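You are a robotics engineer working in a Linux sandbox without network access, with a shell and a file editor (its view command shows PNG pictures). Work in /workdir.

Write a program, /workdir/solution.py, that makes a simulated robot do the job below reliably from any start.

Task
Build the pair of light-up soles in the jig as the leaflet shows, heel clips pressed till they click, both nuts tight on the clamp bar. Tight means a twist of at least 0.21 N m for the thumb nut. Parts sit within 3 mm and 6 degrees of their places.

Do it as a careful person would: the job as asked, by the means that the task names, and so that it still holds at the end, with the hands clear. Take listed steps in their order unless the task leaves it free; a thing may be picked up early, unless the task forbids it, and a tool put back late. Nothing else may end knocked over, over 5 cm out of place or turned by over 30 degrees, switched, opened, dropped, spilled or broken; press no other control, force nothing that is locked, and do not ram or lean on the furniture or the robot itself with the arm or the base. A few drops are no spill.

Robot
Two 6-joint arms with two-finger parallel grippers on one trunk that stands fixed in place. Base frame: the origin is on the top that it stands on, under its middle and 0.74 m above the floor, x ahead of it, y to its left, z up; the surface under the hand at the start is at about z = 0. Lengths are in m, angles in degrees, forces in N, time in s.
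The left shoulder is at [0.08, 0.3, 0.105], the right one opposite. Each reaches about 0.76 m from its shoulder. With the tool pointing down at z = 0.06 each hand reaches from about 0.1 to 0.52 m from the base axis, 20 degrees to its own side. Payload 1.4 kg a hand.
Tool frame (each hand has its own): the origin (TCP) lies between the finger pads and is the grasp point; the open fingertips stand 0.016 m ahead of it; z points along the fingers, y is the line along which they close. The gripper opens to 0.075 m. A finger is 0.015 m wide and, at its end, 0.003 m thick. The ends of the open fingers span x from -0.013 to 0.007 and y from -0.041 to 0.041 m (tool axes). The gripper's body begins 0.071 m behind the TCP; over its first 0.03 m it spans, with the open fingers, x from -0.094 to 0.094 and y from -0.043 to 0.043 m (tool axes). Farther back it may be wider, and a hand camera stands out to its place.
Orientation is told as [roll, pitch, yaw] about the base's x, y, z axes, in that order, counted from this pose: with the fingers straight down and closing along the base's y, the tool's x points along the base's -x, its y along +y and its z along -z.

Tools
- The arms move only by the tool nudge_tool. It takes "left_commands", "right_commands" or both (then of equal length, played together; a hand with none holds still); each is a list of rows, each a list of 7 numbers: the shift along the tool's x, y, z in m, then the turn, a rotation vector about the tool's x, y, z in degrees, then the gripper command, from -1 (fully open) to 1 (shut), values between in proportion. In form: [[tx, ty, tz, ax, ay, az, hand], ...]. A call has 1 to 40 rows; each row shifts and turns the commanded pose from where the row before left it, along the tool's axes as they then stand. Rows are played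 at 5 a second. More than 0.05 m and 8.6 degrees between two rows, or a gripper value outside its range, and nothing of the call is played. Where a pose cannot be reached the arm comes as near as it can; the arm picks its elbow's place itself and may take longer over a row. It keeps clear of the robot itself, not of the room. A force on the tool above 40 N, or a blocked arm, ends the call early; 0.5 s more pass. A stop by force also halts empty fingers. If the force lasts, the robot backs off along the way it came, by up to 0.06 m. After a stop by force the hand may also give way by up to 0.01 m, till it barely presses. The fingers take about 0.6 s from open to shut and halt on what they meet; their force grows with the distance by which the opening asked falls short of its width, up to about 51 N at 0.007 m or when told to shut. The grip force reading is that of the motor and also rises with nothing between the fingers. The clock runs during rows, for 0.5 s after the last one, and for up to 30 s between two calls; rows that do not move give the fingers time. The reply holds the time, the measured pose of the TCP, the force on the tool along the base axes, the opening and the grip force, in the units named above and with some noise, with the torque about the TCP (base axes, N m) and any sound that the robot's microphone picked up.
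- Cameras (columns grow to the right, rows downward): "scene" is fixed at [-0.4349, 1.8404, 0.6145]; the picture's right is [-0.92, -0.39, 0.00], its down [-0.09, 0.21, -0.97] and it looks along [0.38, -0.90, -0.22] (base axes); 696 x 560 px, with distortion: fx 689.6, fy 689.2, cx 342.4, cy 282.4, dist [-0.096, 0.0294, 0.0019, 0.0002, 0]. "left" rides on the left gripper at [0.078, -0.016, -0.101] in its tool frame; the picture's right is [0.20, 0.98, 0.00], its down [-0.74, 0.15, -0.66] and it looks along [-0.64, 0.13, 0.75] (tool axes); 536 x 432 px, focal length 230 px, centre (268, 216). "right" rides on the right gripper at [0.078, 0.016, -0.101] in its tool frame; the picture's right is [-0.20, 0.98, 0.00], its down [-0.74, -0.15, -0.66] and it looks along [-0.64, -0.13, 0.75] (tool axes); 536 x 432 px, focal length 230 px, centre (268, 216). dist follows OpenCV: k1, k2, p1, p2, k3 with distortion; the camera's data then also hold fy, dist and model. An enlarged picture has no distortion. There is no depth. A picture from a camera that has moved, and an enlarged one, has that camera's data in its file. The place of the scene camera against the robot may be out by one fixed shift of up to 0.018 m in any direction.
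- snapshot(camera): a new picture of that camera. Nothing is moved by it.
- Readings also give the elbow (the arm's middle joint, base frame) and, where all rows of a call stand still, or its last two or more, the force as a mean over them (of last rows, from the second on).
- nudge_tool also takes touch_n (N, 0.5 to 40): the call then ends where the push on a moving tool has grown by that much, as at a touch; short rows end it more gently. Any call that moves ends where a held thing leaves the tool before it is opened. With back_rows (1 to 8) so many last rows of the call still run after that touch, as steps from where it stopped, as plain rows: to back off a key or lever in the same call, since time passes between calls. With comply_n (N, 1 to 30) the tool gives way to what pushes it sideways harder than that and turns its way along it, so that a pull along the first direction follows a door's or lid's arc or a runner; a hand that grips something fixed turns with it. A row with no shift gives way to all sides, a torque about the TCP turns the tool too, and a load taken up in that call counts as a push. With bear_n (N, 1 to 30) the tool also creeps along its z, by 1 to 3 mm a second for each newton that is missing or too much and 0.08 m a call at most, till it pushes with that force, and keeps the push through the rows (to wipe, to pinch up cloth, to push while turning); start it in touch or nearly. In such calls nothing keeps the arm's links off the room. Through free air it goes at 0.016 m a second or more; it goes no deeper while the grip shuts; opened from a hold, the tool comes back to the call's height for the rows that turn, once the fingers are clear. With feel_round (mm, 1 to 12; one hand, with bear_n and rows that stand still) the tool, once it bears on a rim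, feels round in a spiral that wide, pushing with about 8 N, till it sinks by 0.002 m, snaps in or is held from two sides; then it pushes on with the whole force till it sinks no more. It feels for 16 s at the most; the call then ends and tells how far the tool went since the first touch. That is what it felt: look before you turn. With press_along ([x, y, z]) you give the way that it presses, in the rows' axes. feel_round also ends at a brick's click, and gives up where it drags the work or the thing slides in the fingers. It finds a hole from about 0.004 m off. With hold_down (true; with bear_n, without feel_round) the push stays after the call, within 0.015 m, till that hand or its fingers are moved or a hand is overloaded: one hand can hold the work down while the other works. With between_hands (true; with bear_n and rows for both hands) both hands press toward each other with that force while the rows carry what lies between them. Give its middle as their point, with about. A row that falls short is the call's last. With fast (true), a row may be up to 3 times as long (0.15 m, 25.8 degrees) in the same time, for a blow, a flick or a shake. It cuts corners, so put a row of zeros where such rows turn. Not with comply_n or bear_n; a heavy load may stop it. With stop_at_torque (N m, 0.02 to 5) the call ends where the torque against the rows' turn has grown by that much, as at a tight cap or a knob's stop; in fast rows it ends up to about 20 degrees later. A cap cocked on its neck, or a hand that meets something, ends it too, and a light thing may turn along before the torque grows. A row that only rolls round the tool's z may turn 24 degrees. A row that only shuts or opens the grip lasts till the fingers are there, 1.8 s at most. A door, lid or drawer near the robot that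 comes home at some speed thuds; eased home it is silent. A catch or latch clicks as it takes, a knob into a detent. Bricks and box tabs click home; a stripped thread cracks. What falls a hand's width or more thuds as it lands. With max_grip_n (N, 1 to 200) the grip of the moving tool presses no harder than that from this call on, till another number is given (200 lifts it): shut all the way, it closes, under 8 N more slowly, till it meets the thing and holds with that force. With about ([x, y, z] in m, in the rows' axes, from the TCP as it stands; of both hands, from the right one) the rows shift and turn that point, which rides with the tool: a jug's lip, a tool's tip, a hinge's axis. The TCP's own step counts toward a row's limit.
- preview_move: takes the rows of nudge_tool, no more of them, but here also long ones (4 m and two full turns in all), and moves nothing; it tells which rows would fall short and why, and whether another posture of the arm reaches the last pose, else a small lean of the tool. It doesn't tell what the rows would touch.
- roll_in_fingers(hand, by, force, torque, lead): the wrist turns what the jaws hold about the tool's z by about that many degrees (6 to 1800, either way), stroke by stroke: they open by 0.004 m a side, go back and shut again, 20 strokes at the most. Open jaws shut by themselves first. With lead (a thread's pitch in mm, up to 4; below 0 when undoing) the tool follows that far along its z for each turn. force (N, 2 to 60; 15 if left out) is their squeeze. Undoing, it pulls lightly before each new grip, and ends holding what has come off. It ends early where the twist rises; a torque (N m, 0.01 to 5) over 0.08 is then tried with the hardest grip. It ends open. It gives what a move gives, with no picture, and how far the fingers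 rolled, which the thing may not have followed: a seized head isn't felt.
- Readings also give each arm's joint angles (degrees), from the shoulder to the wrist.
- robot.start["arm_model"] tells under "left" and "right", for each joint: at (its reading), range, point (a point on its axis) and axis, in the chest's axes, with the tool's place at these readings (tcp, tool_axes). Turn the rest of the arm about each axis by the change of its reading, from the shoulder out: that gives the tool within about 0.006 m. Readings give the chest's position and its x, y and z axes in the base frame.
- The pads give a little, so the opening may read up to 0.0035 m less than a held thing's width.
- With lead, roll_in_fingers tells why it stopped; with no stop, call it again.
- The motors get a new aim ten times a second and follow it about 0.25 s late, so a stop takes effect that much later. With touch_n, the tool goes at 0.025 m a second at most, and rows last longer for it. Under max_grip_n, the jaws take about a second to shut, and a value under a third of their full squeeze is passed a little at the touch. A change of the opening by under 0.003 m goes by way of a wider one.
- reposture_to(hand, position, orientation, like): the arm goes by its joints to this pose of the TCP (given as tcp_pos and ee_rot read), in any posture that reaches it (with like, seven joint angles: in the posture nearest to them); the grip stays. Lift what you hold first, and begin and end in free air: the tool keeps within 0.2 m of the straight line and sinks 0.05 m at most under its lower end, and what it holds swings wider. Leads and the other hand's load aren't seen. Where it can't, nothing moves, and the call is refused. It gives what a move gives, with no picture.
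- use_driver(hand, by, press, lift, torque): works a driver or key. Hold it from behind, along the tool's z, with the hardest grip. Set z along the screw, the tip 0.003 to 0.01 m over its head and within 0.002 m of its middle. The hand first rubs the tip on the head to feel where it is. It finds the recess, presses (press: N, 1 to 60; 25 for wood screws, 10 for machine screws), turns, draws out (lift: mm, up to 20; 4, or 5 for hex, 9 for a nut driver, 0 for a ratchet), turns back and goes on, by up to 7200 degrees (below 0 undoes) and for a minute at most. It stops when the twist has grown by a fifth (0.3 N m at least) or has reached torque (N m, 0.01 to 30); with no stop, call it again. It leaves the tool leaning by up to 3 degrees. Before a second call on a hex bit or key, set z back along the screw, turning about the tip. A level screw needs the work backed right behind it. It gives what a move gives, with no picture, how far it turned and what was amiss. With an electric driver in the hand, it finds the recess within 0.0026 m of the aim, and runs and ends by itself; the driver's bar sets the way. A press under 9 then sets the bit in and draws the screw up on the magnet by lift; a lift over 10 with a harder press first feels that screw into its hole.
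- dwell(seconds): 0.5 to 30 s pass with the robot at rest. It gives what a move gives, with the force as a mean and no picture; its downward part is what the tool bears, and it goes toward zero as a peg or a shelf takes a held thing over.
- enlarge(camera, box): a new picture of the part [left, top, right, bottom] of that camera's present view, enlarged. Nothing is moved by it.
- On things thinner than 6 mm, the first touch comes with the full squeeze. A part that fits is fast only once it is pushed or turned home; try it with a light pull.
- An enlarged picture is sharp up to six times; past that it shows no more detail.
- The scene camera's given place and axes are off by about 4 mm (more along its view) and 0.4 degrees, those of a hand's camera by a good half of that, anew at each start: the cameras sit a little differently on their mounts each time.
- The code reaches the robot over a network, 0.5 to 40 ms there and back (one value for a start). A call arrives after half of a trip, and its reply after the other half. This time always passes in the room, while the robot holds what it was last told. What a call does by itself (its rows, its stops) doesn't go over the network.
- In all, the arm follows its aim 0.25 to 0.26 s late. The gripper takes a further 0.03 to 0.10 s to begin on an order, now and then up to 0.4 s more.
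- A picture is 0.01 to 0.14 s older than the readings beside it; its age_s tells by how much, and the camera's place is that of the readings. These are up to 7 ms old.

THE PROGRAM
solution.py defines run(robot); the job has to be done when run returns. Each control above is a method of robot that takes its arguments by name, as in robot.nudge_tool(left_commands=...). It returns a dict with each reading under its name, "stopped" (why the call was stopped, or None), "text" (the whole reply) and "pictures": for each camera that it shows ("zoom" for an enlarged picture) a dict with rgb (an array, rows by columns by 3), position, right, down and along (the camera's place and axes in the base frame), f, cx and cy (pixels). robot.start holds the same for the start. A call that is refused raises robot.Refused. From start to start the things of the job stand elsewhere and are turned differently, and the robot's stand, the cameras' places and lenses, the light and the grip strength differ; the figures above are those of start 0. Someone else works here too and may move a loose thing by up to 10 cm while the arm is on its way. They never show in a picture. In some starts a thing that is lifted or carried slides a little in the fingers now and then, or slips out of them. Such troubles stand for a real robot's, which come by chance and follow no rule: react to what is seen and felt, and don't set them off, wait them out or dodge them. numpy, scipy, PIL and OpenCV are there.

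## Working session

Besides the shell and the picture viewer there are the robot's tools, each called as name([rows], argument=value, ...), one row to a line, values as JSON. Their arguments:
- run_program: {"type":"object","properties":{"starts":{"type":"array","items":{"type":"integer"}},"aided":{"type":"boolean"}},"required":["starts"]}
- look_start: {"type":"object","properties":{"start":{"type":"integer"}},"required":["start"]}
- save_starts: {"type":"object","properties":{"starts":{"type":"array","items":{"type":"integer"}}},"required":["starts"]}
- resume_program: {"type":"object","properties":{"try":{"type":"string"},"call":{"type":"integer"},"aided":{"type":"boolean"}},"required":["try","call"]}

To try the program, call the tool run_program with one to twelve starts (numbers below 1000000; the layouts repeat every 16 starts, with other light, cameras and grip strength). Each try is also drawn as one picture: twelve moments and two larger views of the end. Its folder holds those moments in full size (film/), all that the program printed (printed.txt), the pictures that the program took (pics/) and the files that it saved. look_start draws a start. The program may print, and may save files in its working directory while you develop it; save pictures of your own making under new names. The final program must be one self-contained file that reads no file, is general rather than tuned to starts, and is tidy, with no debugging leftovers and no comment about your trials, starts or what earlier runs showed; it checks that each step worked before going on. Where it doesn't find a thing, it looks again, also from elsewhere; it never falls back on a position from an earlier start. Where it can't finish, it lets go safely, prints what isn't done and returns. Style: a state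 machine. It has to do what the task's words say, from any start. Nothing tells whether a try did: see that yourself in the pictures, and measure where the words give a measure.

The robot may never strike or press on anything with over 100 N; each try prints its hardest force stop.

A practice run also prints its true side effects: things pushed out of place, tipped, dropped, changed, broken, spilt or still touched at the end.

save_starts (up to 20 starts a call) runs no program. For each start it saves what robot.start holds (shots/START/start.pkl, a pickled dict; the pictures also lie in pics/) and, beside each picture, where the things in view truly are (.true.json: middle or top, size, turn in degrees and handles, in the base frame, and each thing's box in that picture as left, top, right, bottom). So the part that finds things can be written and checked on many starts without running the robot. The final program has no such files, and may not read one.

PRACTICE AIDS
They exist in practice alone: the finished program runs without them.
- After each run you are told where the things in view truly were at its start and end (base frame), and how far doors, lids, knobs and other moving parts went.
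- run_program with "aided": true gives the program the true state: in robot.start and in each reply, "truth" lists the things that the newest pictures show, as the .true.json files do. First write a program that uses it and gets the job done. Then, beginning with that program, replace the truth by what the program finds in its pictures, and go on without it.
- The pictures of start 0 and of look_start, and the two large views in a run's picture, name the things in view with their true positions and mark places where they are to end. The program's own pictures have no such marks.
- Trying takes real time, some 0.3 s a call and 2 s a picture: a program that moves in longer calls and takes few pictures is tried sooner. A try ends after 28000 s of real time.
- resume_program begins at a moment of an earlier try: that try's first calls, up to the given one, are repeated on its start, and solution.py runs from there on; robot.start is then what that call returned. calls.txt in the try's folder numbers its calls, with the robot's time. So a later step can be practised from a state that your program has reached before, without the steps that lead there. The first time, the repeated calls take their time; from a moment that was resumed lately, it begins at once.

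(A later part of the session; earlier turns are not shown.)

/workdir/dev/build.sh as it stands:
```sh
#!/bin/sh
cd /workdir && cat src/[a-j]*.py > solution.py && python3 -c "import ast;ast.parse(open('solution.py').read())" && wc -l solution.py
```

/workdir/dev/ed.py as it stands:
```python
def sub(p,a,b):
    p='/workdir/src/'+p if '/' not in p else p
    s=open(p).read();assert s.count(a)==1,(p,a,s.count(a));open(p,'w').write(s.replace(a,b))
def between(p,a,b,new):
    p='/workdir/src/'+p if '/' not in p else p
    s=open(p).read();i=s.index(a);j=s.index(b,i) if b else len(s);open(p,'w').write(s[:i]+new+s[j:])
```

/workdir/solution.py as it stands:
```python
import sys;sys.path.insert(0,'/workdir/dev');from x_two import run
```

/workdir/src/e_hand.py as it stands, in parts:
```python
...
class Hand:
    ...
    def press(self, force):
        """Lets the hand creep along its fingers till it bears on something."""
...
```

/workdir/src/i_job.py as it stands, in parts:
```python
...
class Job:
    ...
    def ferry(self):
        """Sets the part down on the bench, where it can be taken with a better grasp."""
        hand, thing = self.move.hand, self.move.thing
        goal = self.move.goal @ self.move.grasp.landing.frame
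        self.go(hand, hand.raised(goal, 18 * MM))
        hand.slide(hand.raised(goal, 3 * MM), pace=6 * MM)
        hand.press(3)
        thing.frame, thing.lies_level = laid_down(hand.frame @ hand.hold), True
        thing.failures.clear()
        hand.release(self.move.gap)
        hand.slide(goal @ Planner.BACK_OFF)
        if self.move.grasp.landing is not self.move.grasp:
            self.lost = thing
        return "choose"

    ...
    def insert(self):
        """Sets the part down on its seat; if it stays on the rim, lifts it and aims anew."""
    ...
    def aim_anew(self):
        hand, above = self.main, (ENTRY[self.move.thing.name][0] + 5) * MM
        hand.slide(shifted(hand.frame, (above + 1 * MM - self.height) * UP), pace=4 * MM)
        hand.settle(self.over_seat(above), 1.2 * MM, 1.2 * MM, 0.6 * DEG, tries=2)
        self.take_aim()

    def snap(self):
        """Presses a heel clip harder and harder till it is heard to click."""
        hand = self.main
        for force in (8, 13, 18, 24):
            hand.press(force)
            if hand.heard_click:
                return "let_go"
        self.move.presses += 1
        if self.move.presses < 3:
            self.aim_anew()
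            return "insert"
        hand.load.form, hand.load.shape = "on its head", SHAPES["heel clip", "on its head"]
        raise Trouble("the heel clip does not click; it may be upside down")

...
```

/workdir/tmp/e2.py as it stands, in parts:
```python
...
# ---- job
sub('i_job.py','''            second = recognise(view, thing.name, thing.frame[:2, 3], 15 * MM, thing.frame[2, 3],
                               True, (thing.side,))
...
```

run_program(starts=[137,139])

```text
start 137: the program ran to its end; ended at 733 s after 580 calls; force stops 0; side effects: none; picture: runs/052_start137/film.png
truly, at the start (base frame, m): lilac outsole middle [0.203, -0.335, 0.006], turned 89.0 degrees; white midsole middle [0.251, 0.162, 0.012], turned -89.0 degrees; light module middle [0.486, 0.112, 0.006], turned -129.0 degrees; arch shank middle [0.409, 0.114, 0.006], turned -72.0 degrees; gel pad middle [0.218, 0.35, 0.006], turned -72.0 degrees; pink insole middle [0.267, 0.256, 0.02], turned -91.0 degrees; lilac outsole middle [0.226, 0.059, 0.006], turned -89.0 degrees; white midsole middle [0.227, -0.467, 0.012], turned -96.0 degrees; light module middle [0.376, -0.358, 0.006], turned 0.0 degrees; arch shank middle [0.392, -0.437, 0.006], turned -76.0 degrees; gel pad middle [0.319, -0.597, 0.006], turned -17.0 degrees; pink insole middle [0.184, -0.569, 0.02], turned -91.0 degrees; clamp bar middle [0.427, -0.16, 0.006], turned 87.0 degrees; heel clip middle [0.525, 0.192, 0.01], turned 77.0 degrees; thumb nut middle [0.617, 0.058, 0.008], turned -162.0 degrees; heel clip middle [0.491, -0.469, 0.01], turned 30.0 degrees
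truly, at the end (base frame, m): lilac outsole middle [0.279, -0.095, 0.018], turned -90.0 degrees; white midsole middle [0.279, -0.095, 0.027], turned -90.0 degrees; light module middle [0.486, 0.112, 0.006], turned -129.0 degrees; gel pad middle [0.218, 0.35, 0.006], turned -72.0 degrees; pink insole middle [0.279, -0.097, 0.038], turned -90.0 degrees; lilac outsole middle [0.28, -0.205, 0.018], turned -90.0 degrees; white midsole middle [0.279, -0.205, 0.027], turned -90.0 degrees; light module middle [0.376, -0.358, 0.006], turned 0.0 degrees; gel pad middle [0.319, -0.597, 0.006], turned -17.0 degrees; pink insole middle [0.28, -0.206, 0.038], turned -89.0 degrees; clamp bar middle [0.427, -0.16, 0.006], turned 87.0 degrees; heel clip middle [0.212, -0.096, 0.038], turned -90.0 degrees; heel clip middle [0.213, -0.204, 0.038], turned -91.0 degrees; thumb nut middle [0.506, -0.551, 0.008], turned 140.0 degrees; insole rest middle [0.184, -0.568, 0.009], turned -91.0 degrees; insole rest middle [0.267, 0.255, 0.009], turned -91.0 degrees
Both soles are built and clamped.

start 139: the program ran to its end; ended at 695 s after 481 calls; force stops 0; side effects: none; picture: runs/052_start139/film.png
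truly, at the start (base frame, m): lilac outsole middle [0.236, 0.099, 0.006], turned -93.0 degrees; white midsole middle [0.368, 0.628, 0.012], turned -93.0 degrees; light module middle [0.492, 0.783, 0.006], turned -66.0 degrees; arch shank middle [0.487, 0.434, 0.006], turned -112.0 degrees; gel pad middle [0.18, 0.666, 0.006], turned -110.0 degrees; pink insole middle [0.317, 0.72, 0.02], turned -90.0 degrees; lilac outsole middle [0.305, 0.504, 0.006], turned -93.0 degrees; white midsole middle [0.21, -0.029, 0.012], turned -92.0 degrees; light module middle [0.391, -0.038, 0.006], turned 151.0 degrees; arch shank middle [0.408, 0.028, 0.006], turned -69.0 degrees; gel pad middle [0.536, 0.026, 0.006], turned -103.0 degrees; pink insole middle [0.305, -0.154, 0.02], turned -109.0 degrees; clamp bar middle [0.48, 0.214, 0.006], turned -89.0 degrees; heel clip middle [0.549, 0.631, 0.01], turned -13.0 degrees; thumb nut middle [0.509, 0.497, 0.008], turned 93.0 degrees; heel clip middle [0.533, -0.22, 0.01], turned 63.0 degrees
truly, at the end (base frame, m): lilac outsole middle [0.33, 0.355, 0.018], turned -90.0 degrees; white midsole middle [0.331, 0.355, 0.027], turned -90.0 degrees; light module middle [0.492, 0.783, 0.006], turned -66.0 degrees; gel pad middle [0.18, 0.666, 0.006], turned -110.0 degrees; pink insole middle [0.331, 0.354, 0.038], turned -90.0 degrees; lilac outsole middle [0.33, 0.245, 0.018], turned -90.0 degrees; white midsole middle [0.33, 0.246, 0.027], turned -90.0 degrees; gel pad middle [0.536, 0.026, 0.006], turned -103.0 degrees; pink insole middle [0.33, 0.246, 0.038], turned -90.0 degrees; clamp bar middle [0.48, 0.214, 0.006], turned -89.0 degrees; heel clip middle [0.264, 0.355, 0.038], turned -89.0 degrees; thumb nut middle [0.509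, 0.497, 0.008], turned 93.0 degrees; heel clip middle [0.264, 0.247, 0.038], turned -89.0 degrees; thumb nut middle [0.547, -0.064, 0.008], turned -45.0 degrees; insole rest middle [0.317, 0.719, 0.009], turned -90.0 degrees; insole rest middle [0.305, -0.153, 0.009], turned -109.0 degrees
snap: the left arm did not get to its goal
Both soles are built and clamped.
```

```bash
cd /workdir; for f in runs/052*/log.txt; do echo $f; grep -E "CENTRE|NOM|!!" $f | cut -c1-150; done
```

```text
runs/052_start137/log.txt
   CENTRE ('outsole', 1) [-0.13  0.05  0.09] -> [-0.03 -0.05  0.19] calls 1 F [0.6 0.2 4.6]
   NOM ('outsole', 1) [-0.91 -0.11]
   CENTRE ('outsole', -1) [-0.18  0.1  -0.09] -> [ 0.11 -0.23  0.21] calls 2 F [0.2 1.2 3.6]
   NOM ('outsole', -1) [-0.38 -0.56]
   CENTRE ('midsole', 1) [-0.3   0.69  0.1 ] -> [ 0.28 -0.05  0.21] calls 2 F [0.2 1.1 3.7]
   NOM ('midsole', 1) [-0.52  0.65]
   CENTRE ('midsole', -1) [-0.13 -0.22 -0.02] -> [0.13 0.28 0.04] calls 4 F [-0.8 -1.5  5.6]
   NOM ('midsole', -1) [-0.13  0.08]
   NOM ('arch shank', 1) [-0.22  0.03]
   NOM ('arch shank', 1) [-0.47  1.13]
   NOM ('arch shank', -1) [-1.13 -0.27]
   CENTRE ('heel clip', 1) [-0.77  0.88 -0.17] -> [ 0.02  0.13 -0.24] calls 3 F [-0.5 -0.2  3.2]
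   NOM ('heel clip', 1) [-1.29  0.39]
   CENTRE ('heel clip', -1) [-0.82  0.14 -0.91] -> [-0.17 -0.16 -0.06] calls 7 F [-2.2 -0.9  5.6]
   NOM ('heel clip', -1) [-0.95 -0.44]
   CENTRE ('insole', 1) [-0.68  1.19  0.41] -> [0.08 0.42 0.48] calls 3 F [-1.1  1.4  3.8]
   NOM ('insole', 1) [-0.57 -0.86]
   CENTRE ('insole', -1) [-1.08  0.22  1.24] -> [0.51 0.08 1.36] calls 5 F [-1.4  0.1  2.6]
   NOM ('insole', -1) [ 0.27 -1.2 ]
!! Both soles are built and clamped.
runs/052_start139/log.txt
   CENTRE ('outsole', 1) [ 0.99 -0.43 -0.45] -> [ 1.   -0.24 -0.25] calls 1 F [ 0.7 -0.2  4.3]
   NOM ('outsole', 1) [0.61 0.1 ]
   CENTRE ('outsole', -1) [ 0.82 -0.27 -0.58] -> [ 0.72 -0.36 -0.39] calls 1 F [ 0.8 -0.8  2.8]
   NOM ('outsole', -1) [ 0.45 -0.45]
   CENTRE ('midsole', 1) [ 0.93 -0.4  -0.51] -> [ 0.74 -0.08 -0.31] calls 2 F [0.9 0.8 4.9]
   NOM ('midsole', 1) [0.79 0.1 ]
   CENTRE ('midsole', -1) [ 1.73 -0.68 -0.46] -> [ 1.44 -0.03  0.44] calls 7 F [ 1.4 -1.6  3.2]
   NOM ('midsole', -1) [ 1.1  -0.36]
   NOM ('arch shank', 1) [ 1.1  -0.21]
   NOM ('arch shank', -1) [0.16 0.47]
!! snap: the left arm did not get to its goal
   CENTRE ('heel clip', 1) [-0.83 -0.34 -0.75] -> [-0.29  0.08  0.18] calls 7 F [-2.9  0.6  3.4]
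   NOM ('heel clip', 1) [0.49 0.95]
   CENTRE ('heel clip', -1) [-0.18  0.01 -1.33] -> [-0.02  0.1  -1.  ] calls 3 F [-2.8 -0.2  6.2]
   NOM ('heel clip', -1) [-0.24  0.29]
   CENTRE ('insole', 1) [ 1.14 -0.69  0.48] -> [ 0.97 -0.08  0.79] calls 3 F [1.2 0.4 4.7]
   NOM ('insole', 1) [ 0.42 -0.69]
   CENTRE ('insole', -1) [ 0.67 -0.35 -0.56] -> [ 0.57 -0.25 -0.26] calls 1 F [0.9 0.1 2.9]
   NOM ('insole', -1) [-0.08  0.62]
!! Both soles are built and clamped.
```

```bash
cd /workdir; grep -B26 -A30 "snap: the left" runs/052_start139/log.txt | cut -c1-200
```

```text
   [288] l {'heed': 0} at [326.6   75.24   8.31  -0.16  -0.17  49.37] F [ 0.1 -0.6  0.3] T 0.0 gap 75.0 
   [289] l {'heed': 0} at [324.58  75.85   5.63   0.03  -0.09  49.37] F [ 0.5  0.2 -0.3] T 0.01 gap 75.0 
   [290] l {'heed': 0} at [325.87  75.77   8.23   0.03  -0.08  49.17] F [0.  0.  0.1] T 0.01 gap 75.0 
   [290] settled [ 0.72  0.06  1.23  0.06 -0.06 -0.02]
   [291] l {'max_grip_n': 200} at [325.24  76.43   6.66   0.21  -0.    49.27] F [ 0.8 -0.4  1.4] T 0.0 gap 65.1 
== fit ('heel clip', 1) [292] t=394 
   [295] load n=8 sup 0.91 seen 0 step [-0.69  0.11 -0.77  0.08 -0.49 -0.43] 
   [295] gauge jig z1.5 sup 0.96 seen 88 step [ 0.92  0.41 -0.48  0.02 -0.08  0.37]
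   [295] gauge midsole z0.4 sup 0.99 seen 99 step [-0.2  -0.02  0.39  0.04  0.19  0.14]
        -> rel [-2.05  0.45 32.31 -0.12  0.02 -0.77]
   [298] load n=1 sup 0.94 seen 0 step [ 0.   -0.02 -0.09 -0.04  0.11 -0.14] 
   [298] gauge jig z1.5 sup 0.96 seen 86 step [-0.05 -0.89 -0.03  0.06 -0.03 -0.25]
   [298] gauge midsole z0.4 sup 0.98 seen 97 step [ 0.03 -0.    0.25  0.07  0.2   0.03]
        -> rel [-0.89  1.02 13.3  -0.02  0.06  0.01]
== insert ('heel clip', 1) [298] t=400 
   [299] l {'heed': 0} rel [ 0.62 -0.56 10.02 -0.21 -0.03  0.11] F [0.6 0.7 0.1] T -0.03 gap 65.1 
   [300] l {'heed': 0} rel [ 0.47  0.16 10.88 -0.21 -0.13  0.32] F [ 0.1 -0.7  0.4] T 0.0 gap 65.1 
   [300] settled [ 0.4   0.26  0.91 -0.22 -0.12  0.31]
   [301] l {'bear_n': 4} rel [ 0.96 -0.16  6.57 -0.11 -0.22  0.12] F [1.  0.1 4.3] T 0.01 gap 65.1 
   [302] l {'bear_n': 4} rel [-4.2  -0.05  0.07 -0.21  0.65 -0.09] F [-0.3  0.2  1.2] T -0.01 gap 65.1 
   [303] l {'bear_n': 4} rel [-4.01  0.15 -0.43 -0.21  0.65 -0.09] F [0.7 0.4 4.2] T 0.03 gap 65.1 
== snap ('heel clip', 1) [303] t=409 
   [304] l {'bear_n': 8} rel [-3.88  0.04 -0.76 -0.21  0.56 -0.09] F [0.3 0.3 8.2] T -0.03 gap 65.1 
   [305] l {'bear_n': 13} rel [-3.87  0.3  -1.16 -0.21  0.56  0.01] F [ 0.7 -0.2 12.7] T 0.01 gap 65.1 
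   [306] l {'bear_n': 18} rel [-3.74  0.1  -1.58 -0.21  0.46  0.01] F [ 1.1 -0.5 17.4] T 0.01 gap 65.1 
   [307] l {'bear_n': 24} rel [-3.71  0.24 -2.02 -0.11  0.36  0.01] F [ 1.5  0.1 21.6] T 0.0 gap 65.1 
!! snap: the left arm did not get to its goal
== recover ('heel clip', 1) [308] t=416 
== ferry ('heel clip', 1) [310] t=420 
   [313] l {'bear_n': 3} at [328.92  61.99   6.39   0.01  -0.46 -30.03] F [ 0.8 -0.3  3.1] T -0.03 gap 65.1 
== choose ('heel clip', 1) [316] t=430 
== approach ('heel clip', 1) [316] t=430 0 left final thing [317.59  68.8    0.     0.     0.   -30.59] grasp [12.  0.  7.  0.  0.  0.] gap 75.0
   [319] spot n=1 sup 0.97 seen 0 step [-0.45  0.92 -0.55 -0.03 -0.17  0.51] 
== grip ('heel clip', 1) [319] t=432 
   [320] settled [ 0.4  -0.8   0.52  0.08 -0.1  -0.25]
   [321] settled [ 0.24 -0.63  0.08 -0.28 -0.12 -0.16]
   [322] l {'max_grip_n': 200} at [327.8   63.06   6.78  -0.08  -0.03 -30.02] F [-1.1 -0.7  0.4] T 0.04 gap 65.2 
== fit ('heel clip', 1) [323] t=439 
   [326] load n=8 sup 0.92 seen 0 step [-0.09  0.06 -1.12 -0.16 -1.58 -0.02] 
   [326] gauge jig z1.5 sup 0.87 seen 80 step [-0.43  1.28 -0.27 -0.2   0.15  0.17]
   [326] gauge midsole z0.4 sup 0.99 seen 99 step [-1.54  0.07  0.65  0.11  0.09  0.27]
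        -> rel [ 1.75 -0.89 32.17  0.28 -1.14 -0.26]
   [329] load n=8 sup 0.94 seen 0 step [ 0.03 -0.02 -0.19 -0.1   0.16 -0.35] 
   [329] gauge jig z1.5 sup 0.96 seen 87 step [ 0.17 -0.21  0.23  0.15 -0.07  0.01]
   [329] gauge midsole z0.4 sup 0.98 seen 97 step [-0.14  0.01  0.3   0.07  0.18 -0.04]
        -> rel [-0.56 -0.12 12.2  -0.26  0.26 -0.49]
== insert ('heel clip', 1) [329] t=445 
   [330] l {'heed': 0} rel [ 0.45 -0.35 10.81 -0.06 -0.03  0.01] F [ 0.7 -0.3  0.5] T -0.02 gap 65.2 
   [331] l {'heed': 0} rel [-0.45 -0.07 10.21 -0.06 -0.03  0.01] F [ 0.8  0.4 -0.5] T 0.03 gap 65.2 
   [331] settled [-0.49 -0.06  0.21 -0.06 -0.03  0.01]
   [332] l {'bear_n': 4} rel [ 0.4  -0.14  2.37 -0.07 -0.32  0.01] F [0.2 0.9 0.5] T -0.01 gap 65.2 
   [333] l {'bear_n': 4} rel [ 0.52  0.18 -0.35  0.03 -0.42  0.01] F [ 0.2 -0.5  3.8] T 0.0 gap 65.2 heard: snap
== snap ('heel clip', 1) [333] t=452 
   [334] l {'bear_n': 8} rel [ 0.42  0.18 -0.75  0.03 -0.42  0.01] F [-0.1 -0.2  8.6] T 0.03 gap 65.2 
== let_go ('heel clip', 1) [334] t=453 
   [335] l {'bear_n': 7} rel [ 0.41  0.08 -0.75  0.03 -0.42  0.01] F [ 0.7 -0.9  9. ] T 0.0 gap 65.2 
   [336] l {'bear_n': 2} rel [ 0.22 -0.01 -0.45  0.03 -0.42  0.01] F [-0.2 -0.2  4.9] T 0.02 gap 65.2 
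```

```bash
cd /workdir; cat > tmp/e1.py <<'EOF'
import sys;sys.path.insert(0,'/workdir/dev')
from ed import sub,between
sub('i_job.py','''        if self.move.presses < 3:
            self.aim_anew()''','''        hand.press(3)
        if self.move.presses < 3:
            self.aim_anew()''')
EOF
python3 tmp/e1.py; python3 dev/lint.py; dev/build.sh; cp solution.py bak/sol_full_053.py; cp -r src bak/src14; python3 -c "
import solution;print('ok')"; grep -nE "open\(|import |log\(|show\(|/workdir|start [0-9]" solution.py | grep -v "hand.open\|self.open\|def open\|main.open"; awk 'length>100' solution.py | wc -l; df -h /workdir | tail -1
```

```text
unused def run
2651 solution.py
ok
7:import collections
8:import copy
9:import functools
10:import itertools
12:import cv2
13:import numpy as np
14:from scipy.interpolate import CubicSpline
15:from scipy.linalg import block_diag
16:from scipy.spatial.transform import Rotation
295:    logs = np.log(np.maximum(rgb, 0) + 6.0)
0
/dev/vda        252G  8.9G   73G  11% /
```

run_program(starts=[145,146,147,148,149,150])

```text
start 145: the program ran to its end; ended at 1263 s after 890 calls; force stops 0; side effects: none; picture: runs/053_start145/film.png
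truly, at the start (base frame, m): lilac outsole middle [0.255, 0.046, 0.006], turned -86.0 degrees; white midsole middle [0.266, 0.561, 0.012], turned -86.0 degrees; light module middle [0.504, 0.498, 0.006], turned 60.0 degrees; arch shank middle [0.405, 0.551, 0.006], turned -102.0 degrees; gel pad middle [0.494, 0.755, 0.006], turned 21.0 degrees; pink insole middle [0.333, 0.658, 0.02], turned -87.0 degrees; lilac outsole middle [0.255, 0.454, 0.006], turned -93.0 degrees; white midsole middle [0.211, -0.061, 0.012], turned -99.0 degrees; light module middle [0.381, 0.077, 0.006], turned -158.0 degrees; arch shank middle [0.401, 0.005, 0.006], turned -85.0 degrees; gel pad middle [0.42, 0.135, 0.006], turned -165.0 degrees; pink insole middle [0.191, -0.189, 0.02], turned -70.0 degrees; clamp bar middle [0.479, 0.09, 0.006], turned 92.0 degrees; heel clip middle [0.547, 0.659, 0.01], turned -70.0 degrees; thumb nut middle [0.426, 0.412, 0.008], turned -33.0 degrees; heel clip middle [0.346, -0.25, 0.01], turned 1.0 degrees
truly, at the end (base frame, m): lilac outsole middle [0.281, 0.305, 0.018], turned -90.0 degrees; white midsole middle [0.281, 0.304, 0.027], turned -90.0 degrees; pink insole middle [0.281, 0.303, 0.038], turned -90.0 degrees; lilac outsole middle [0.28, 0.196, 0.018], turned -90.0 degrees; white midsole middle [0.281, 0.196, 0.027], turned -90.0 degrees; pink insole middle [0.281, 0.197, 0.038], turned -91.0 degrees; clamp bar middle [0.316, 0.25, 0.046], turned 90.0 degrees; heel clip middle [0.214, 0.304, 0.038], turned -89.0 degrees; thumb nut middle [0.315, 0.372, 0.06], turned -85.0 degrees; heel clip middle [0.214, 0.197, 0.038], turned -90.0 degrees; thumb nut middle [0.315, 0.128, 0.06], turned 125.0 degrees; insole rest middle [0.333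, 0.657, 0.009], turned -87.0 degrees; insole rest middle [0.19, -0.188, 0.009], turned -70.0 degrees
Both soles are built and clamped.

start 146: the program ran to its end; ended at 1287 s after 868 calls; force stops 0; side effects: none; picture: runs/053_start146/film.png
truly, at the start (base frame, m): lilac outsole middle [0.255, 0.046, 0.006], turned -86.0 degrees; white midsole middle [0.236, 0.552, 0.012], turned -88.0 degrees; light module middle [0.488, 0.491, 0.006], turned 179.0 degrees; arch shank middle [0.47, 0.405, 0.006], turned -60.0 degrees; gel pad middle [0.344, 0.657, 0.006], turned 131.0 degrees; pink insole middle [0.181, 0.69, 0.02], turned -88.0 degrees; lilac outsole middle [0.264, 0.461, 0.006], turned -89.0 degrees; white midsole middle [0.246, -0.055, 0.012], turned -87.0 degrees; light module middle [0.453, 0.0, 0.006], turned -117.0 degrees; arch shank middle [0.375, -0.039, 0.006], turned -103.0 degrees; gel pad middle [0.493, -0.069, 0.006], turned 123.0 degrees; pink insole middle [0.197, -0.16, 0.02], turned -81.0 degrees; clamp bar middle [0.448, 0.226, 0.006], turned -87.0 degrees; heel clip middle [0.339, 0.762, 0.01], turned 12.0 degrees; thumb nut middle [0.55, 0.526, 0.008], turned -130.0 degrees; heel clip middle [0.381, -0.209, 0.01], turned 79.0 degrees
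truly, at the end (base frame, m): lilac outsole middle [0.28, 0.305, 0.018], turned -90.0 degrees; white midsole middle [0.28, 0.305, 0.027], turned -90.0 degrees; pink insole middle [0.28, 0.304, 0.038], turned -90.0 degrees; lilac outsole middle [0.28, 0.196, 0.018], turned -90.0 degrees; white midsole middle [0.281, 0.195, 0.027], turned -90.0 degrees; pink insole middle [0.28, 0.196, 0.038], turned -89.0 degrees; clamp bar middle [0.314, 0.251, 0.046], turned 90.0 degrees; heel clip middle [0.213, 0.304, 0.038], turned -90.0 degrees; thumb nut middle [0.315, 0.372, 0.06], turned 174.0 degrees; heel clip middle [0.214, 0.195, 0.038], turned -89.0 degrees; thumb nut middle [0.315, 0.128, 0.06], turned -107.0 degrees; insole rest middle [0.181, 0.69, 0.009], turned -88.0 degrees; insole rest middle [0.197, -0.159, 0.009], turned -81.0 degrees
fit: the midsole has slipped from the left hand
Both soles are built and clamped.

start 147: the program ran to its end; ended at 1255 s after 851 calls; force stops 0; side effects: none; picture: runs/053_start147/film.png
truly, at the start (base frame, m): lilac outsole middle [0.255, -0.354, 0.006], turned -86.0 degrees; white midsole middle [0.191, 0.156, 0.012], turned -97.0 degrees; light module middle [0.458, 0.151, 0.006], turned -146.0 degrees; arch shank middle [0.337, 0.134, 0.006], turned -74.0 degrees; gel pad middle [0.569, 0.188, 0.006], turned 30.0 degrees; pink insole middle [0.225, 0.3, 0.02], turned -122.0 degrees; lilac outsole middle [0.231, 0.055, 0.006], turned -93.0 degrees; white midsole middle [0.222, -0.456, 0.012], turned -86.0 degrees; light module middle [0.454, -0.388, 0.006], turned 79.0 degrees; arch shank middle [0.355, -0.428, 0.006], turned -76.0 degrees; gel pad middle [0.45, -0.622, 0.006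], turned 121.0 degrees; pink insole middle [0.206, -0.579, 0.02], turned -75.0 degrees; clamp bar middle [0.45, -0.196, 0.006], turned -103.0 degrees; heel clip middle [0.377, 0.223, 0.01], turned 6.0 degrees; thumb nut middle [0.422, 0.345, 0.008], turned 110.0 degrees; heel clip middle [0.353, -0.613, 0.01], turned -101.0 degrees
truly, at the end (base frame, m): lilac outsole middle [0.28, -0.095, 0.018], turned -90.0 degrees; white midsole middle [0.28, -0.095, 0.027], turned -90.0 degrees; pink insole middle [0.28, -0.095, 0.038], turned -90.0 degrees; lilac outsole middle [0.28, -0.204, 0.018], turned -90.0 degrees; white midsole middle [0.28, -0.204, 0.027], turned -90.0 degrees; pink insole middle [0.28, -0.204, 0.038], turned -90.0 degrees; clamp bar middle [0.315, -0.149, 0.046], turned -90.0 degrees; heel clip middle [0.214, -0.096, 0.038], turned -90.0 degrees; thumb nut middle [0.315, -0.028, 0.06], turned -90.0 degrees; heel clip middle [0.214, -0.203, 0.038], turned -91.0 degrees; thumb nut middle [0.315, -0.272, 0.06], turned 4.0 degrees; insole rest middle [0.206, -0.578, 0.009], turned -75.0 degrees; insole rest middle [0.225, 0.3, 0.009], turned -122.0 degrees
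Both soles are built and clamped.

start 148: the program ran to its end; ended at 1350 s after 904 calls; force stops 0; side effects: none; picture: runs/053_start148/film.png
truly, at the start (base frame, m): lilac outsole middle [0.255, -0.354, 0.006], turned -86.0 degrees; white midsole middle [0.245, 0.157, 0.012], turned -93.0 degrees; light module middle [0.449, 0.162, 0.006], turned -165.0 degrees; arch shank middle [0.429, 0.112, 0.006], turned -89.0 degrees; gel pad middle [0.441, 0.044, 0.006], turned 60.0 degrees; pink insole middle [0.213, 0.27, 0.02], turned -84.0 degrees; lilac outsole middle [0.255, 0.054, 0.006], turned -93.0 degrees; white midsole middle [0.262, -0.458, 0.012], turned -84.0 degrees; light module middle [0.491, -0.431, 0.006], turned -22.0 degrees; arch shank middle [0.428, -0.344, 0.006], turned -88.0 degrees; gel pad middle [0.412, -0.659, 0.006], turned 107.0 degrees; pink insole middle [0.278, -0.56, 0.02], turned -86.0 degrees; clamp bar middle [0.45, -0.161, 0.006], turned -87.0 degrees; heel clip middle [0.506, 0.319, 0.01], turned 121.0 degrees; thumb nut middle [0.521, 0.238, 0.008], turned -100.0 degrees; heel clip middle [0.476, -0.558, 0.01], turned -63.0 degrees
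truly, at the end (base frame, m): lilac outsole middle [0.28, -0.096, 0.018], turned -90.0 degrees; white midsole middle [0.281, -0.096, 0.027], turned -89.0 degrees; pink insole middle [0.28, -0.096, 0.038], turned -90.0 degrees; lilac outsole middle [0.28, -0.205, 0.018], turned -90.0 degrees; white midsole middle [0.28, -0.206, 0.027], turned -90.0 degrees; pink insole middle [0.28, -0.206, 0.038], turned -90.0 degrees; clamp bar middle [0.315, -0.151, 0.046], turned -90.0 degrees; heel clip middle [0.214, -0.097, 0.038], turned -90.0 degrees; thumb nut middle [0.315, -0.028, 0.06], turned -123.0 degrees; heel clip middle [0.214, -0.205, 0.038], turned -91.0 degrees; thumb nut middle [0.315, -0.272, 0.06], turned 138.0 degrees; insole rest middle [0.278, -0.56, 0.009], turned -86.0 degrees; insole rest middle [0.213, 0.269, 0.009], turned -84.0 degrees
Both soles are built and clamped.

start 149: the program ran to its end; ended at 1343 s after 899 calls; force stops 0; side effects: none; picture: runs/053_start149/film.png
truly, at the start (base frame, m): lilac outsole middle [0.255, 0.046, 0.006], turned -86.0 degrees; white midsole middle [0.244, 0.561, 0.012], turned -92.0 degrees; light module middle [0.58, 0.493, 0.006], turned 19.0 degrees; arch shank middle [0.345, 0.478, 0.006], turned -81.0 degrees; gel pad middle [0.473, 0.492, 0.006], turned -4.0 degrees; pink insole middle [0.134, 0.681, 0.02], turned -65.0 degrees; lilac outsole middle [0.215, 0.463, 0.006], turned -90.0 degrees; white midsole middle [0.268, -0.06, 0.012], turned -91.0 degrees; light module middle [0.46, -0.105, 0.006], turned -164.0 degrees; arch shank middle [0.415, 0.002, 0.006], turned -109.0 degrees; gel pad middle [0.298, -0.189, 0.006], turned 92.0 degrees; pink insole middle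 [0.169, -0.182, 0.02], turned -73.0 degrees; clamp bar middle [0.428, 0.303, 0.006], turned -82.0 degrees; heel clip middle [0.536, 0.661, 0.01], turned -98.0 degrees; thumb nut middle [0.399, 0.65, 0.008], turned -80.0 degrees; heel clip middle [0.382, -0.158, 0.01], turned -161.0 degrees
truly, at the end (base frame, m): lilac outsole middle [0.28, 0.304, 0.018], turned -90.0 degrees; white midsole middle [0.28, 0.303, 0.027], turned -90.0 degrees; pink insole middle [0.281, 0.304, 0.038], turned -90.0 degrees; lilac outsole middle [0.28, 0.196, 0.018], turned -90.0 degrees; white midsole middle [0.28, 0.196, 0.027], turned -90.0 degrees; pink insole middle [0.28, 0.196, 0.038], turned -90.0 degrees; clamp bar middle [0.315, 0.251, 0.046], turned 90.0 degrees; heel clip middle [0.214, 0.303, 0.038], turned -89.0 degrees; thumb nut middle [0.315, 0.372, 0.06], turned 120.0 degrees; heel clip middle [0.213, 0.197, 0.038], turned -90.0 degrees; thumb nut middle [0.315, 0.128, 0.06], turned 24.0 degrees; insole rest middle [0.135, 0.681, 0.009], turned -65.0 degrees; insole rest middle [0.169, -0.181, 0.009], turned -73.0 degrees
Both soles are built and clamped.

start 150: the program ran to its end; ended at 1373 s after 899 calls; force stops 0; side effects: none; picture: runs/053_start150/film.png
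truly, at the start (base frame, m): lilac outsole middle [0.215, 0.045, 0.006], turned -90.0 degrees; white midsole middle [0.24, 0.543, 0.012], turned 86.0 degrees; light module middle [0.565, 0.498, 0.006], turned 148.0 degrees; arch shank middle [0.368, 0.502, 0.006], turned -54.0 degrees; gel pad middle [0.231, 0.77, 0.006], turned 17.0 degrees; pink insole middle [0.267, 0.658, 0.02], turned -89.0 degrees; lilac outsole middle [0.15, 0.433, 0.006], turned 81.0 degrees; white midsole middle [0.17, -0.046, 0.012], turned -91.0 degrees; light module middle [0.447, -0.067, 0.006], turned 89.0 degrees; arch shank middle [0.368, 0.028, 0.006], turned -64.0 degrees; gel pad middle [0.373, -0.234, 0.006], turned 9.0 degrees; pink insole middle [0.248, -0.201, 0.02], turned -87.0 degrees; clamp bar middle [0.438, 0.269, 0.006], turned -89.0 degrees; heel clip middle [0.506, 0.672, 0.01], turned -73.0 degrees; thumb nut middle [0.441, 0.455, 0.008], turned 45.0 degrees; heel clip middle [0.46, -0.2, 0.01], turned -152.0 degrees
truly, at the end (base frame, m): lilac outsole middle [0.28, 0.305, 0.018], turned -89.0 degrees; white midsole middle [0.28, 0.305, 0.027], turned -89.0 degrees; pink insole middle [0.28, 0.304, 0.038], turned -88.0 degrees; lilac outsole middle [0.28, 0.195, 0.018], turned -90.0 degrees; white midsole middle [0.28, 0.196, 0.027], turned -90.0 degrees; pink insole middle [0.281, 0.196, 0.038], turned -90.0 degrees; clamp bar middle [0.315, 0.251, 0.046], turned 90.0 degrees; heel clip middle [0.213, 0.303, 0.038], turned -90.0 degrees; thumb nut middle [0.315, 0.372, 0.06], turned -11.0 degrees; heel clip middle [0.214, 0.196, 0.038], turned -89.0 degrees; thumb nut middle [0.315, 0.128, 0.06], turned -5.0 degrees; insole rest middle [0.267, 0.658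, 0.009], turned -89.0 degrees; insole rest middle [0.248, -0.201, 0.009], turned -87.0 degrees
fit: the midsole has slipped from the left hand
Both soles are built and clamped.
```

```bash
cd /workdir; cmp solution.py bak/sol_full_053.py && echo same; wc -l solution.py; ls runs | tail -8
```

```text
same
2651 solution.py
052_start137
052_start139
053_start145
053_start146
053_start147
053_start148
053_start149
053_start150
```

run_program(starts=[151,152,153,154,155,156])

```text
start 151: the program ran to its end; ended at 1415 s after 942 calls; force stops 0; side effects: none; picture: runs/054_start151/film.png
truly, at the start (base frame, m): lilac outsole middle [0.254, -0.354, 0.006], turned -86.0 degrees; white midsole middle [0.245, 0.164, 0.012], turned -89.0 degrees; light module middle [0.421, 0.001, 0.006], turned 5.0 degrees; arch shank middle [0.471, 0.07, 0.006], turned -98.0 degrees; gel pad middle [0.441, 0.228, 0.006], turned -169.0 degrees; pink insole middle [0.255, 0.256, 0.02], turned -90.0 degrees; lilac outsole middle [0.255, 0.054, 0.006], turned -93.0 degrees; white midsole middle [0.277, -0.46, 0.012], turned -89.0 degrees; light module middle [0.368, -0.587, 0.006], turned 51.0 degrees; arch shank middle [0.403, -0.354, 0.006], turned -105.0 degrees; gel pad middle [0.404, -0.484, 0.006], turned -91.0 degrees; pink insole middle [0.196, -0.588, 0.02], turned -61.0 degrees; clamp bar middle [0.428, -0.18, 0.006], turned -88.0 degrees; heel clip middle [0.454, 0.381, 0.01], turned -109.0 degrees; thumb nut middle [0.579, 0.109, 0.008], turned -65.0 degrees; heel clip middle [0.477, -0.555, 0.01], turned 83.0 degrees
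truly, at the end (base frame, m): lilac outsole middle [0.28, -0.095, 0.018], turned -90.0 degrees; white midsole middle [0.28, -0.095, 0.027], turned -89.0 degrees; pink insole middle [0.28, -0.096, 0.038], turned -89.0 degrees; lilac outsole middle [0.28, -0.204, 0.018], turned -89.0 degrees; white midsole middle [0.28, -0.204, 0.027], turned -89.0 degrees; pink insole middle [0.28, -0.203, 0.038], turned -88.0 degrees; clamp bar middle [0.316, -0.15, 0.046], turned -90.0 degrees; heel clip middle [0.213, -0.204, 0.038], turned -91.0 degrees; thumb nut middle [0.315, -0.028, 0.06], turned -76.0 degrees; heel clip middle [0.213, -0.096, 0.038], turned -91.0 degrees; thumb nut middle [0.315, -0.272, 0.06], turned 174.0 degrees; insole rest middle [0.196, -0.588, 0.009], turned -61.0 degrees; insole rest middle [0.255, 0.255, 0.009], turned -90.0 degrees
fit: the midsole does not sit right in the fingers
Both soles are built and clamped.

start 152: the program ran to its end; ended at 1312 s after 895 calls; force stops 0; side effects: none; picture: runs/054_start152/film.png
truly, at the start (base frame, m): lilac outsole middle [0.243, -0.351, 0.006], turned 97.0 degrees; white midsole middle [0.203, 0.151, 0.012], turned -89.0 degrees; light module middle [0.478, 0.132, 0.006], turned 179.0 degrees; arch shank middle [0.404, 0.088, 0.006], turned -68.0 degrees; gel pad middle [0.447, -0.044, 0.006], turned -126.0 degrees; pink insole middle [0.299, 0.293, 0.02], turned -119.0 degrees; lilac outsole middle [0.246, 0.052, 0.006], turned -91.0 degrees; white midsole middle [0.232, -0.463, 0.012], turned -89.0 degrees; light module middle [0.506, -0.462, 0.006], turned 23.0 degrees; arch shank middle [0.389, -0.42, 0.006], turned -88.0 degrees; gel pad middle [0.374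, -0.615, 0.006], turned 80.0 degrees; pink insole middle [0.169, -0.572, 0.02], turned -84.0 degrees; clamp bar middle [0.456, -0.228, 0.006], turned -95.0 degrees; heel clip middle [0.41, 0.173, 0.01], turned -105.0 degrees; thumb nut middle [0.558, 0.215, 0.008], turned 93.0 degrees; heel clip middle [0.382, -0.501, 0.01], turned -13.0 degrees
truly, at the end (base frame, m): lilac outsole middle [0.28, -0.096, 0.018], turned -89.0 degrees; white midsole middle [0.28, -0.096, 0.027], turned -90.0 degrees; pink insole middle [0.281, -0.096, 0.038], turned -90.0 degrees; lilac outsole middle [0.28, -0.205, 0.018], turned -91.0 degrees; white midsole middle [0.28, -0.205, 0.027], turned -91.0 degrees; pink insole middle [0.28, -0.204, 0.038], turned -91.0 degrees; clamp bar middle [0.316, -0.15, 0.046], turned -90.0 degrees; heel clip middle [0.214, -0.097, 0.038], turned -91.0 degrees; thumb nut middle [0.315, -0.272, 0.06], turned 33.0 degrees; heel clip middle [0.213, -0.204, 0.038], turned -91.0 degrees; thumb nut middle [0.315, -0.028, 0.06], turned -117.0 degrees; insole rest middle [0.169, -0.572, 0.009], turned -84.0 degrees; insole rest middle [0.298, 0.292, 0.009], turned -119.0 degrees
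Both soles are built and clamped.

start 153: the program ran to its end; ended at 1529 s after 1068 calls; force stops 0; side effects: none; picture: runs/054_start153/film.png
truly, at the start (base frame, m): lilac outsole middle [0.203, -0.335, 0.006], turned 89.0 degrees; white midsole middle [0.251, 0.162, 0.012], turned -89.0 degrees; light module middle [0.486, 0.112, 0.006], turned -129.0 degrees; arch shank middle [0.409, 0.114, 0.006], turned -72.0 degrees; gel pad middle [0.218, 0.35, 0.006], turned -72.0 degrees; pink insole middle [0.267, 0.256, 0.02], turned -91.0 degrees; lilac outsole middle [0.226, 0.059, 0.006], turned -89.0 degrees; white midsole middle [0.227, -0.467, 0.012], turned -96.0 degrees; light module middle [0.376, -0.358, 0.006], turned 0.0 degrees; arch shank middle [0.392, -0.437, 0.006], turned -76.0 degrees; gel pad middle [0.319, -0.597, 0.006], turned -17.0 degrees; pink insole middle [0.184, -0.569, 0.02], turned -91.0 degrees; clamp bar middle [0.427, -0.16, 0.006], turned 87.0 degrees; heel clip middle [0.525, 0.192, 0.01], turned 77.0 degrees; thumb nut middle [0.617, 0.058, 0.008], turned -162.0 degrees; heel clip middle [0.491, -0.469, 0.01], turned 30.0 degrees
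truly, at the end (base frame, m): lilac outsole middle [0.279, -0.095, 0.018], turned -90.0 degrees; white midsole middle [0.279, -0.095, 0.027], turned -89.0 degrees; pink insole middle [0.28, -0.096, 0.038], turned -89.0 degrees; lilac outsole middle [0.28, -0.204, 0.018], turned -90.0 degrees; white midsole middle [0.28, -0.204, 0.027], turned -90.0 degrees; pink insole middle [0.279, -0.205, 0.038], turned -90.0 degrees; clamp bar middle [0.316, -0.15, 0.046], turned 90.0 degrees; thumb nut middle [0.315, -0.028, 0.06], turned -179.0 degrees; heel clip middle [0.213, -0.204, 0.038], turned -91.0 degrees; thumb nut middle [0.315, -0.272, 0.06], turned -89.0 degrees; insole rest middle [0.184, -0.568, 0.009], turned -91.0 degrees; insole rest middle [0.267, 0.255, 0.009], turned -91.0 degrees
Both soles are built and clamped.

start 154: the program ran to its end; ended at 1534 s after 1002 calls; force stops 0; side effects: none; picture: runs/054_start154/film.png
truly, at the start (base frame, m): lilac outsole middle [0.292, -0.352, 0.006], turned -90.0 degrees; white midsole middle [0.258, 0.166, 0.012], turned -94.0 degrees; light module middle [0.56, 0.125, 0.006], turned 136.0 degrees; arch shank middle [0.48, 0.091, 0.006], turned -128.0 degrees; gel pad middle [0.433, 0.345, 0.006], turned 105.0 degrees; pink insole middle [0.269, 0.302, 0.02], turned -126.0 degrees; lilac outsole middle [0.305, 0.054, 0.006], turned -93.0 degrees; white midsole middle [0.32, -0.465, 0.012], turned -90.0 degrees; light module middle [0.541, -0.555, 0.006], turned 51.0 degrees; arch shank middle [0.53, -0.406, 0.006], turned -104.0 degrees; gel pad middle [0.474, -0.575, 0.006], turned -32.0 degrees; pink insole middle [0.228, -0.593, 0.02], turned -58.0 degrees; clamp bar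 middle [0.49, -0.087, 0.006], turned 82.0 degrees; heel clip middle [0.419, 0.265, 0.01], turned -70.0 degrees; thumb nut middle [0.52, 0.203, 0.008], turned -178.0 degrees; heel clip middle [0.399, -0.697, 0.01], turned -35.0 degrees
truly, at the end (base frame, m): lilac outsole middle [0.331, -0.095, 0.018], turned -90.0 degrees; white midsole middle [0.331, -0.095, 0.027], turned -90.0 degrees; pink insole middle [0.331, -0.096, 0.038], turned -90.0 degrees; lilac outsole middle [0.331, -0.205, 0.018], turned -90.0 degrees; white midsole middle [0.332, -0.205, 0.027], turned -90.0 degrees; pink insole middle [0.332, -0.205, 0.038], turned -89.0 degrees; clamp bar middle [0.364, -0.149, 0.046], turned 90.0 degrees; heel clip middle [0.265, -0.096, 0.038], turned -90.0 degrees; thumb nut middle [0.365, -0.028, 0.06], turned 155.0 degrees; heel clip middle [0.265, -0.205, 0.038], turned -90.0 degrees; thumb nut middle [0.365, -0.272, 0.06], turned -176.0 degrees; insole rest middle [0.228, -0.593, 0.009], turned -58.0 degrees; insole rest middle [0.269, 0.302, 0.009], turned -126.0 degrees
Both soles are built and clamped.

start 155: the program ran to its end; ended at 1257 s after 820 calls; force stops 0; side effects: none; picture: runs/054_start155/film.png
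truly, at the start (base frame, m): lilac outsole middle [0.236, 0.099, 0.006], turned -93.0 degrees; white midsole middle [0.368, 0.628, 0.012], turned -93.0 degrees; light module middle [0.492, 0.783, 0.006], turned -66.0 degrees; arch shank middle [0.487, 0.434, 0.006], turned -112.0 degrees; gel pad middle [0.18, 0.666, 0.006], turned -110.0 degrees; pink insole middle [0.317, 0.72, 0.02], turned -90.0 degrees; lilac outsole middle [0.305, 0.504, 0.006], turned -93.0 degrees; white midsole middle [0.21, -0.029, 0.012], turned -92.0 degrees; light module middle [0.391, -0.038, 0.006], turned 151.0 degrees; arch shank middle [0.408, 0.028, 0.006], turned -69.0 degrees; gel pad middle [0.536, 0.026, 0.006], turned -103.0 degrees; pink insole middle [0.305, -0.154, 0.02], turned -109.0 degrees; clamp bar middle [0.48, 0.214, 0.006], turned -89.0 degrees; heel clip middle [0.549, 0.631, 0.01], turned -13.0 degrees; thumb nut middle [0.509, 0.497, 0.008], turned 93.0 degrees; heel clip middle [0.533, -0.22, 0.01], turned 63.0 degrees
truly, at the end (base frame, m): lilac outsole middle [0.331, 0.354, 0.018], turned -90.0 degrees; white midsole middle [0.33, 0.354, 0.027], turned -90.0 degrees; pink insole middle [0.331, 0.352, 0.038], turned -90.0 degrees; lilac outsole middle [0.331, 0.246, 0.018], turned -91.0 degrees; white midsole middle [0.33, 0.247, 0.027], turned -90.0 degrees; pink insole middle [0.33, 0.248, 0.038], turned -91.0 degrees; clamp bar middle [0.365, 0.299, 0.046], turned 90.0 degrees; heel clip middle [0.264, 0.353, 0.038], turned -89.0 degrees; thumb nut middle [0.365, 0.422, 0.06], turned -44.0 degrees; heel clip middle [0.264, 0.248, 0.038], turned -88.0 degrees; thumb nut middle [0.365, 0.178, 0.06], turned -131.0 degrees; insole rest middle [0.317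, 0.719, 0.009], turned -90.0 degrees; insole rest middle [0.305, -0.153, 0.009], turned -109.0 degrees
Both soles are built and clamped.

start 156: the program ran to its end; ended at 1413 s after 928 calls; force stops 0; side effects: none; picture: runs/054_start156/film.png
truly, at the start (base frame, m): lilac outsole middle [0.305, -0.354, 0.006], turned -86.0 degrees; white midsole middle [0.283, 0.16, 0.012], turned -84.0 degrees; light module middle [0.47, 0.041, 0.006], turned 6.0 degrees; arch shank middle [0.432, 0.095, 0.006], turned -73.0 degrees; gel pad middle [0.461, 0.162, 0.006], turned 5.0 degrees; pink insole middle [0.327, 0.284, 0.02], turned -108.0 degrees; lilac outsole middle [0.29, 0.057, 0.006], turned -92.0 degrees; white midsole middle [0.228, -0.454, 0.012], turned -86.0 degrees; light module middle [0.508, -0.615, 0.006], turned -50.0 degrees; arch shank middle [0.511, -0.344, 0.006], turned -57.0 degrees; gel pad middle [0.451, -0.497, 0.006], turned -129.0 degrees; pink insole middle [0.252, -0.594, 0.02], turned -102.0 degrees; clamp bar middle [0.492, -0.156, 0.006], turned -101.0 degrees; heel clip middle [0.556, 0.248, 0.01], turned 81.0 degrees; thumb nut middle [0.459, 0.325, 0.008], turned -175.0 degrees; heel clip middle [0.381, -0.617, 0.01], turned -89.0 degrees
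truly, at the end (base frame, m): lilac outsole middle [0.33, -0.204, 0.018], turned -90.0 degrees; white midsole middle [0.33, -0.204, 0.027], turned -90.0 degrees; pink insole middle [0.331, -0.205, 0.038], turned -90.0 degrees; clamp bar middle [0.365, -0.149, 0.046], turned -90.0 degrees; thumb nut middle [0.365, -0.272, 0.06], turned 128.0 degrees; insole rest middle [0.252, -0.593, 0.009], turned -102.0 degrees; insole rest middle [0.327, 0.283, 0.009], turned -108.0 degrees
Both soles are built and clamped.
```

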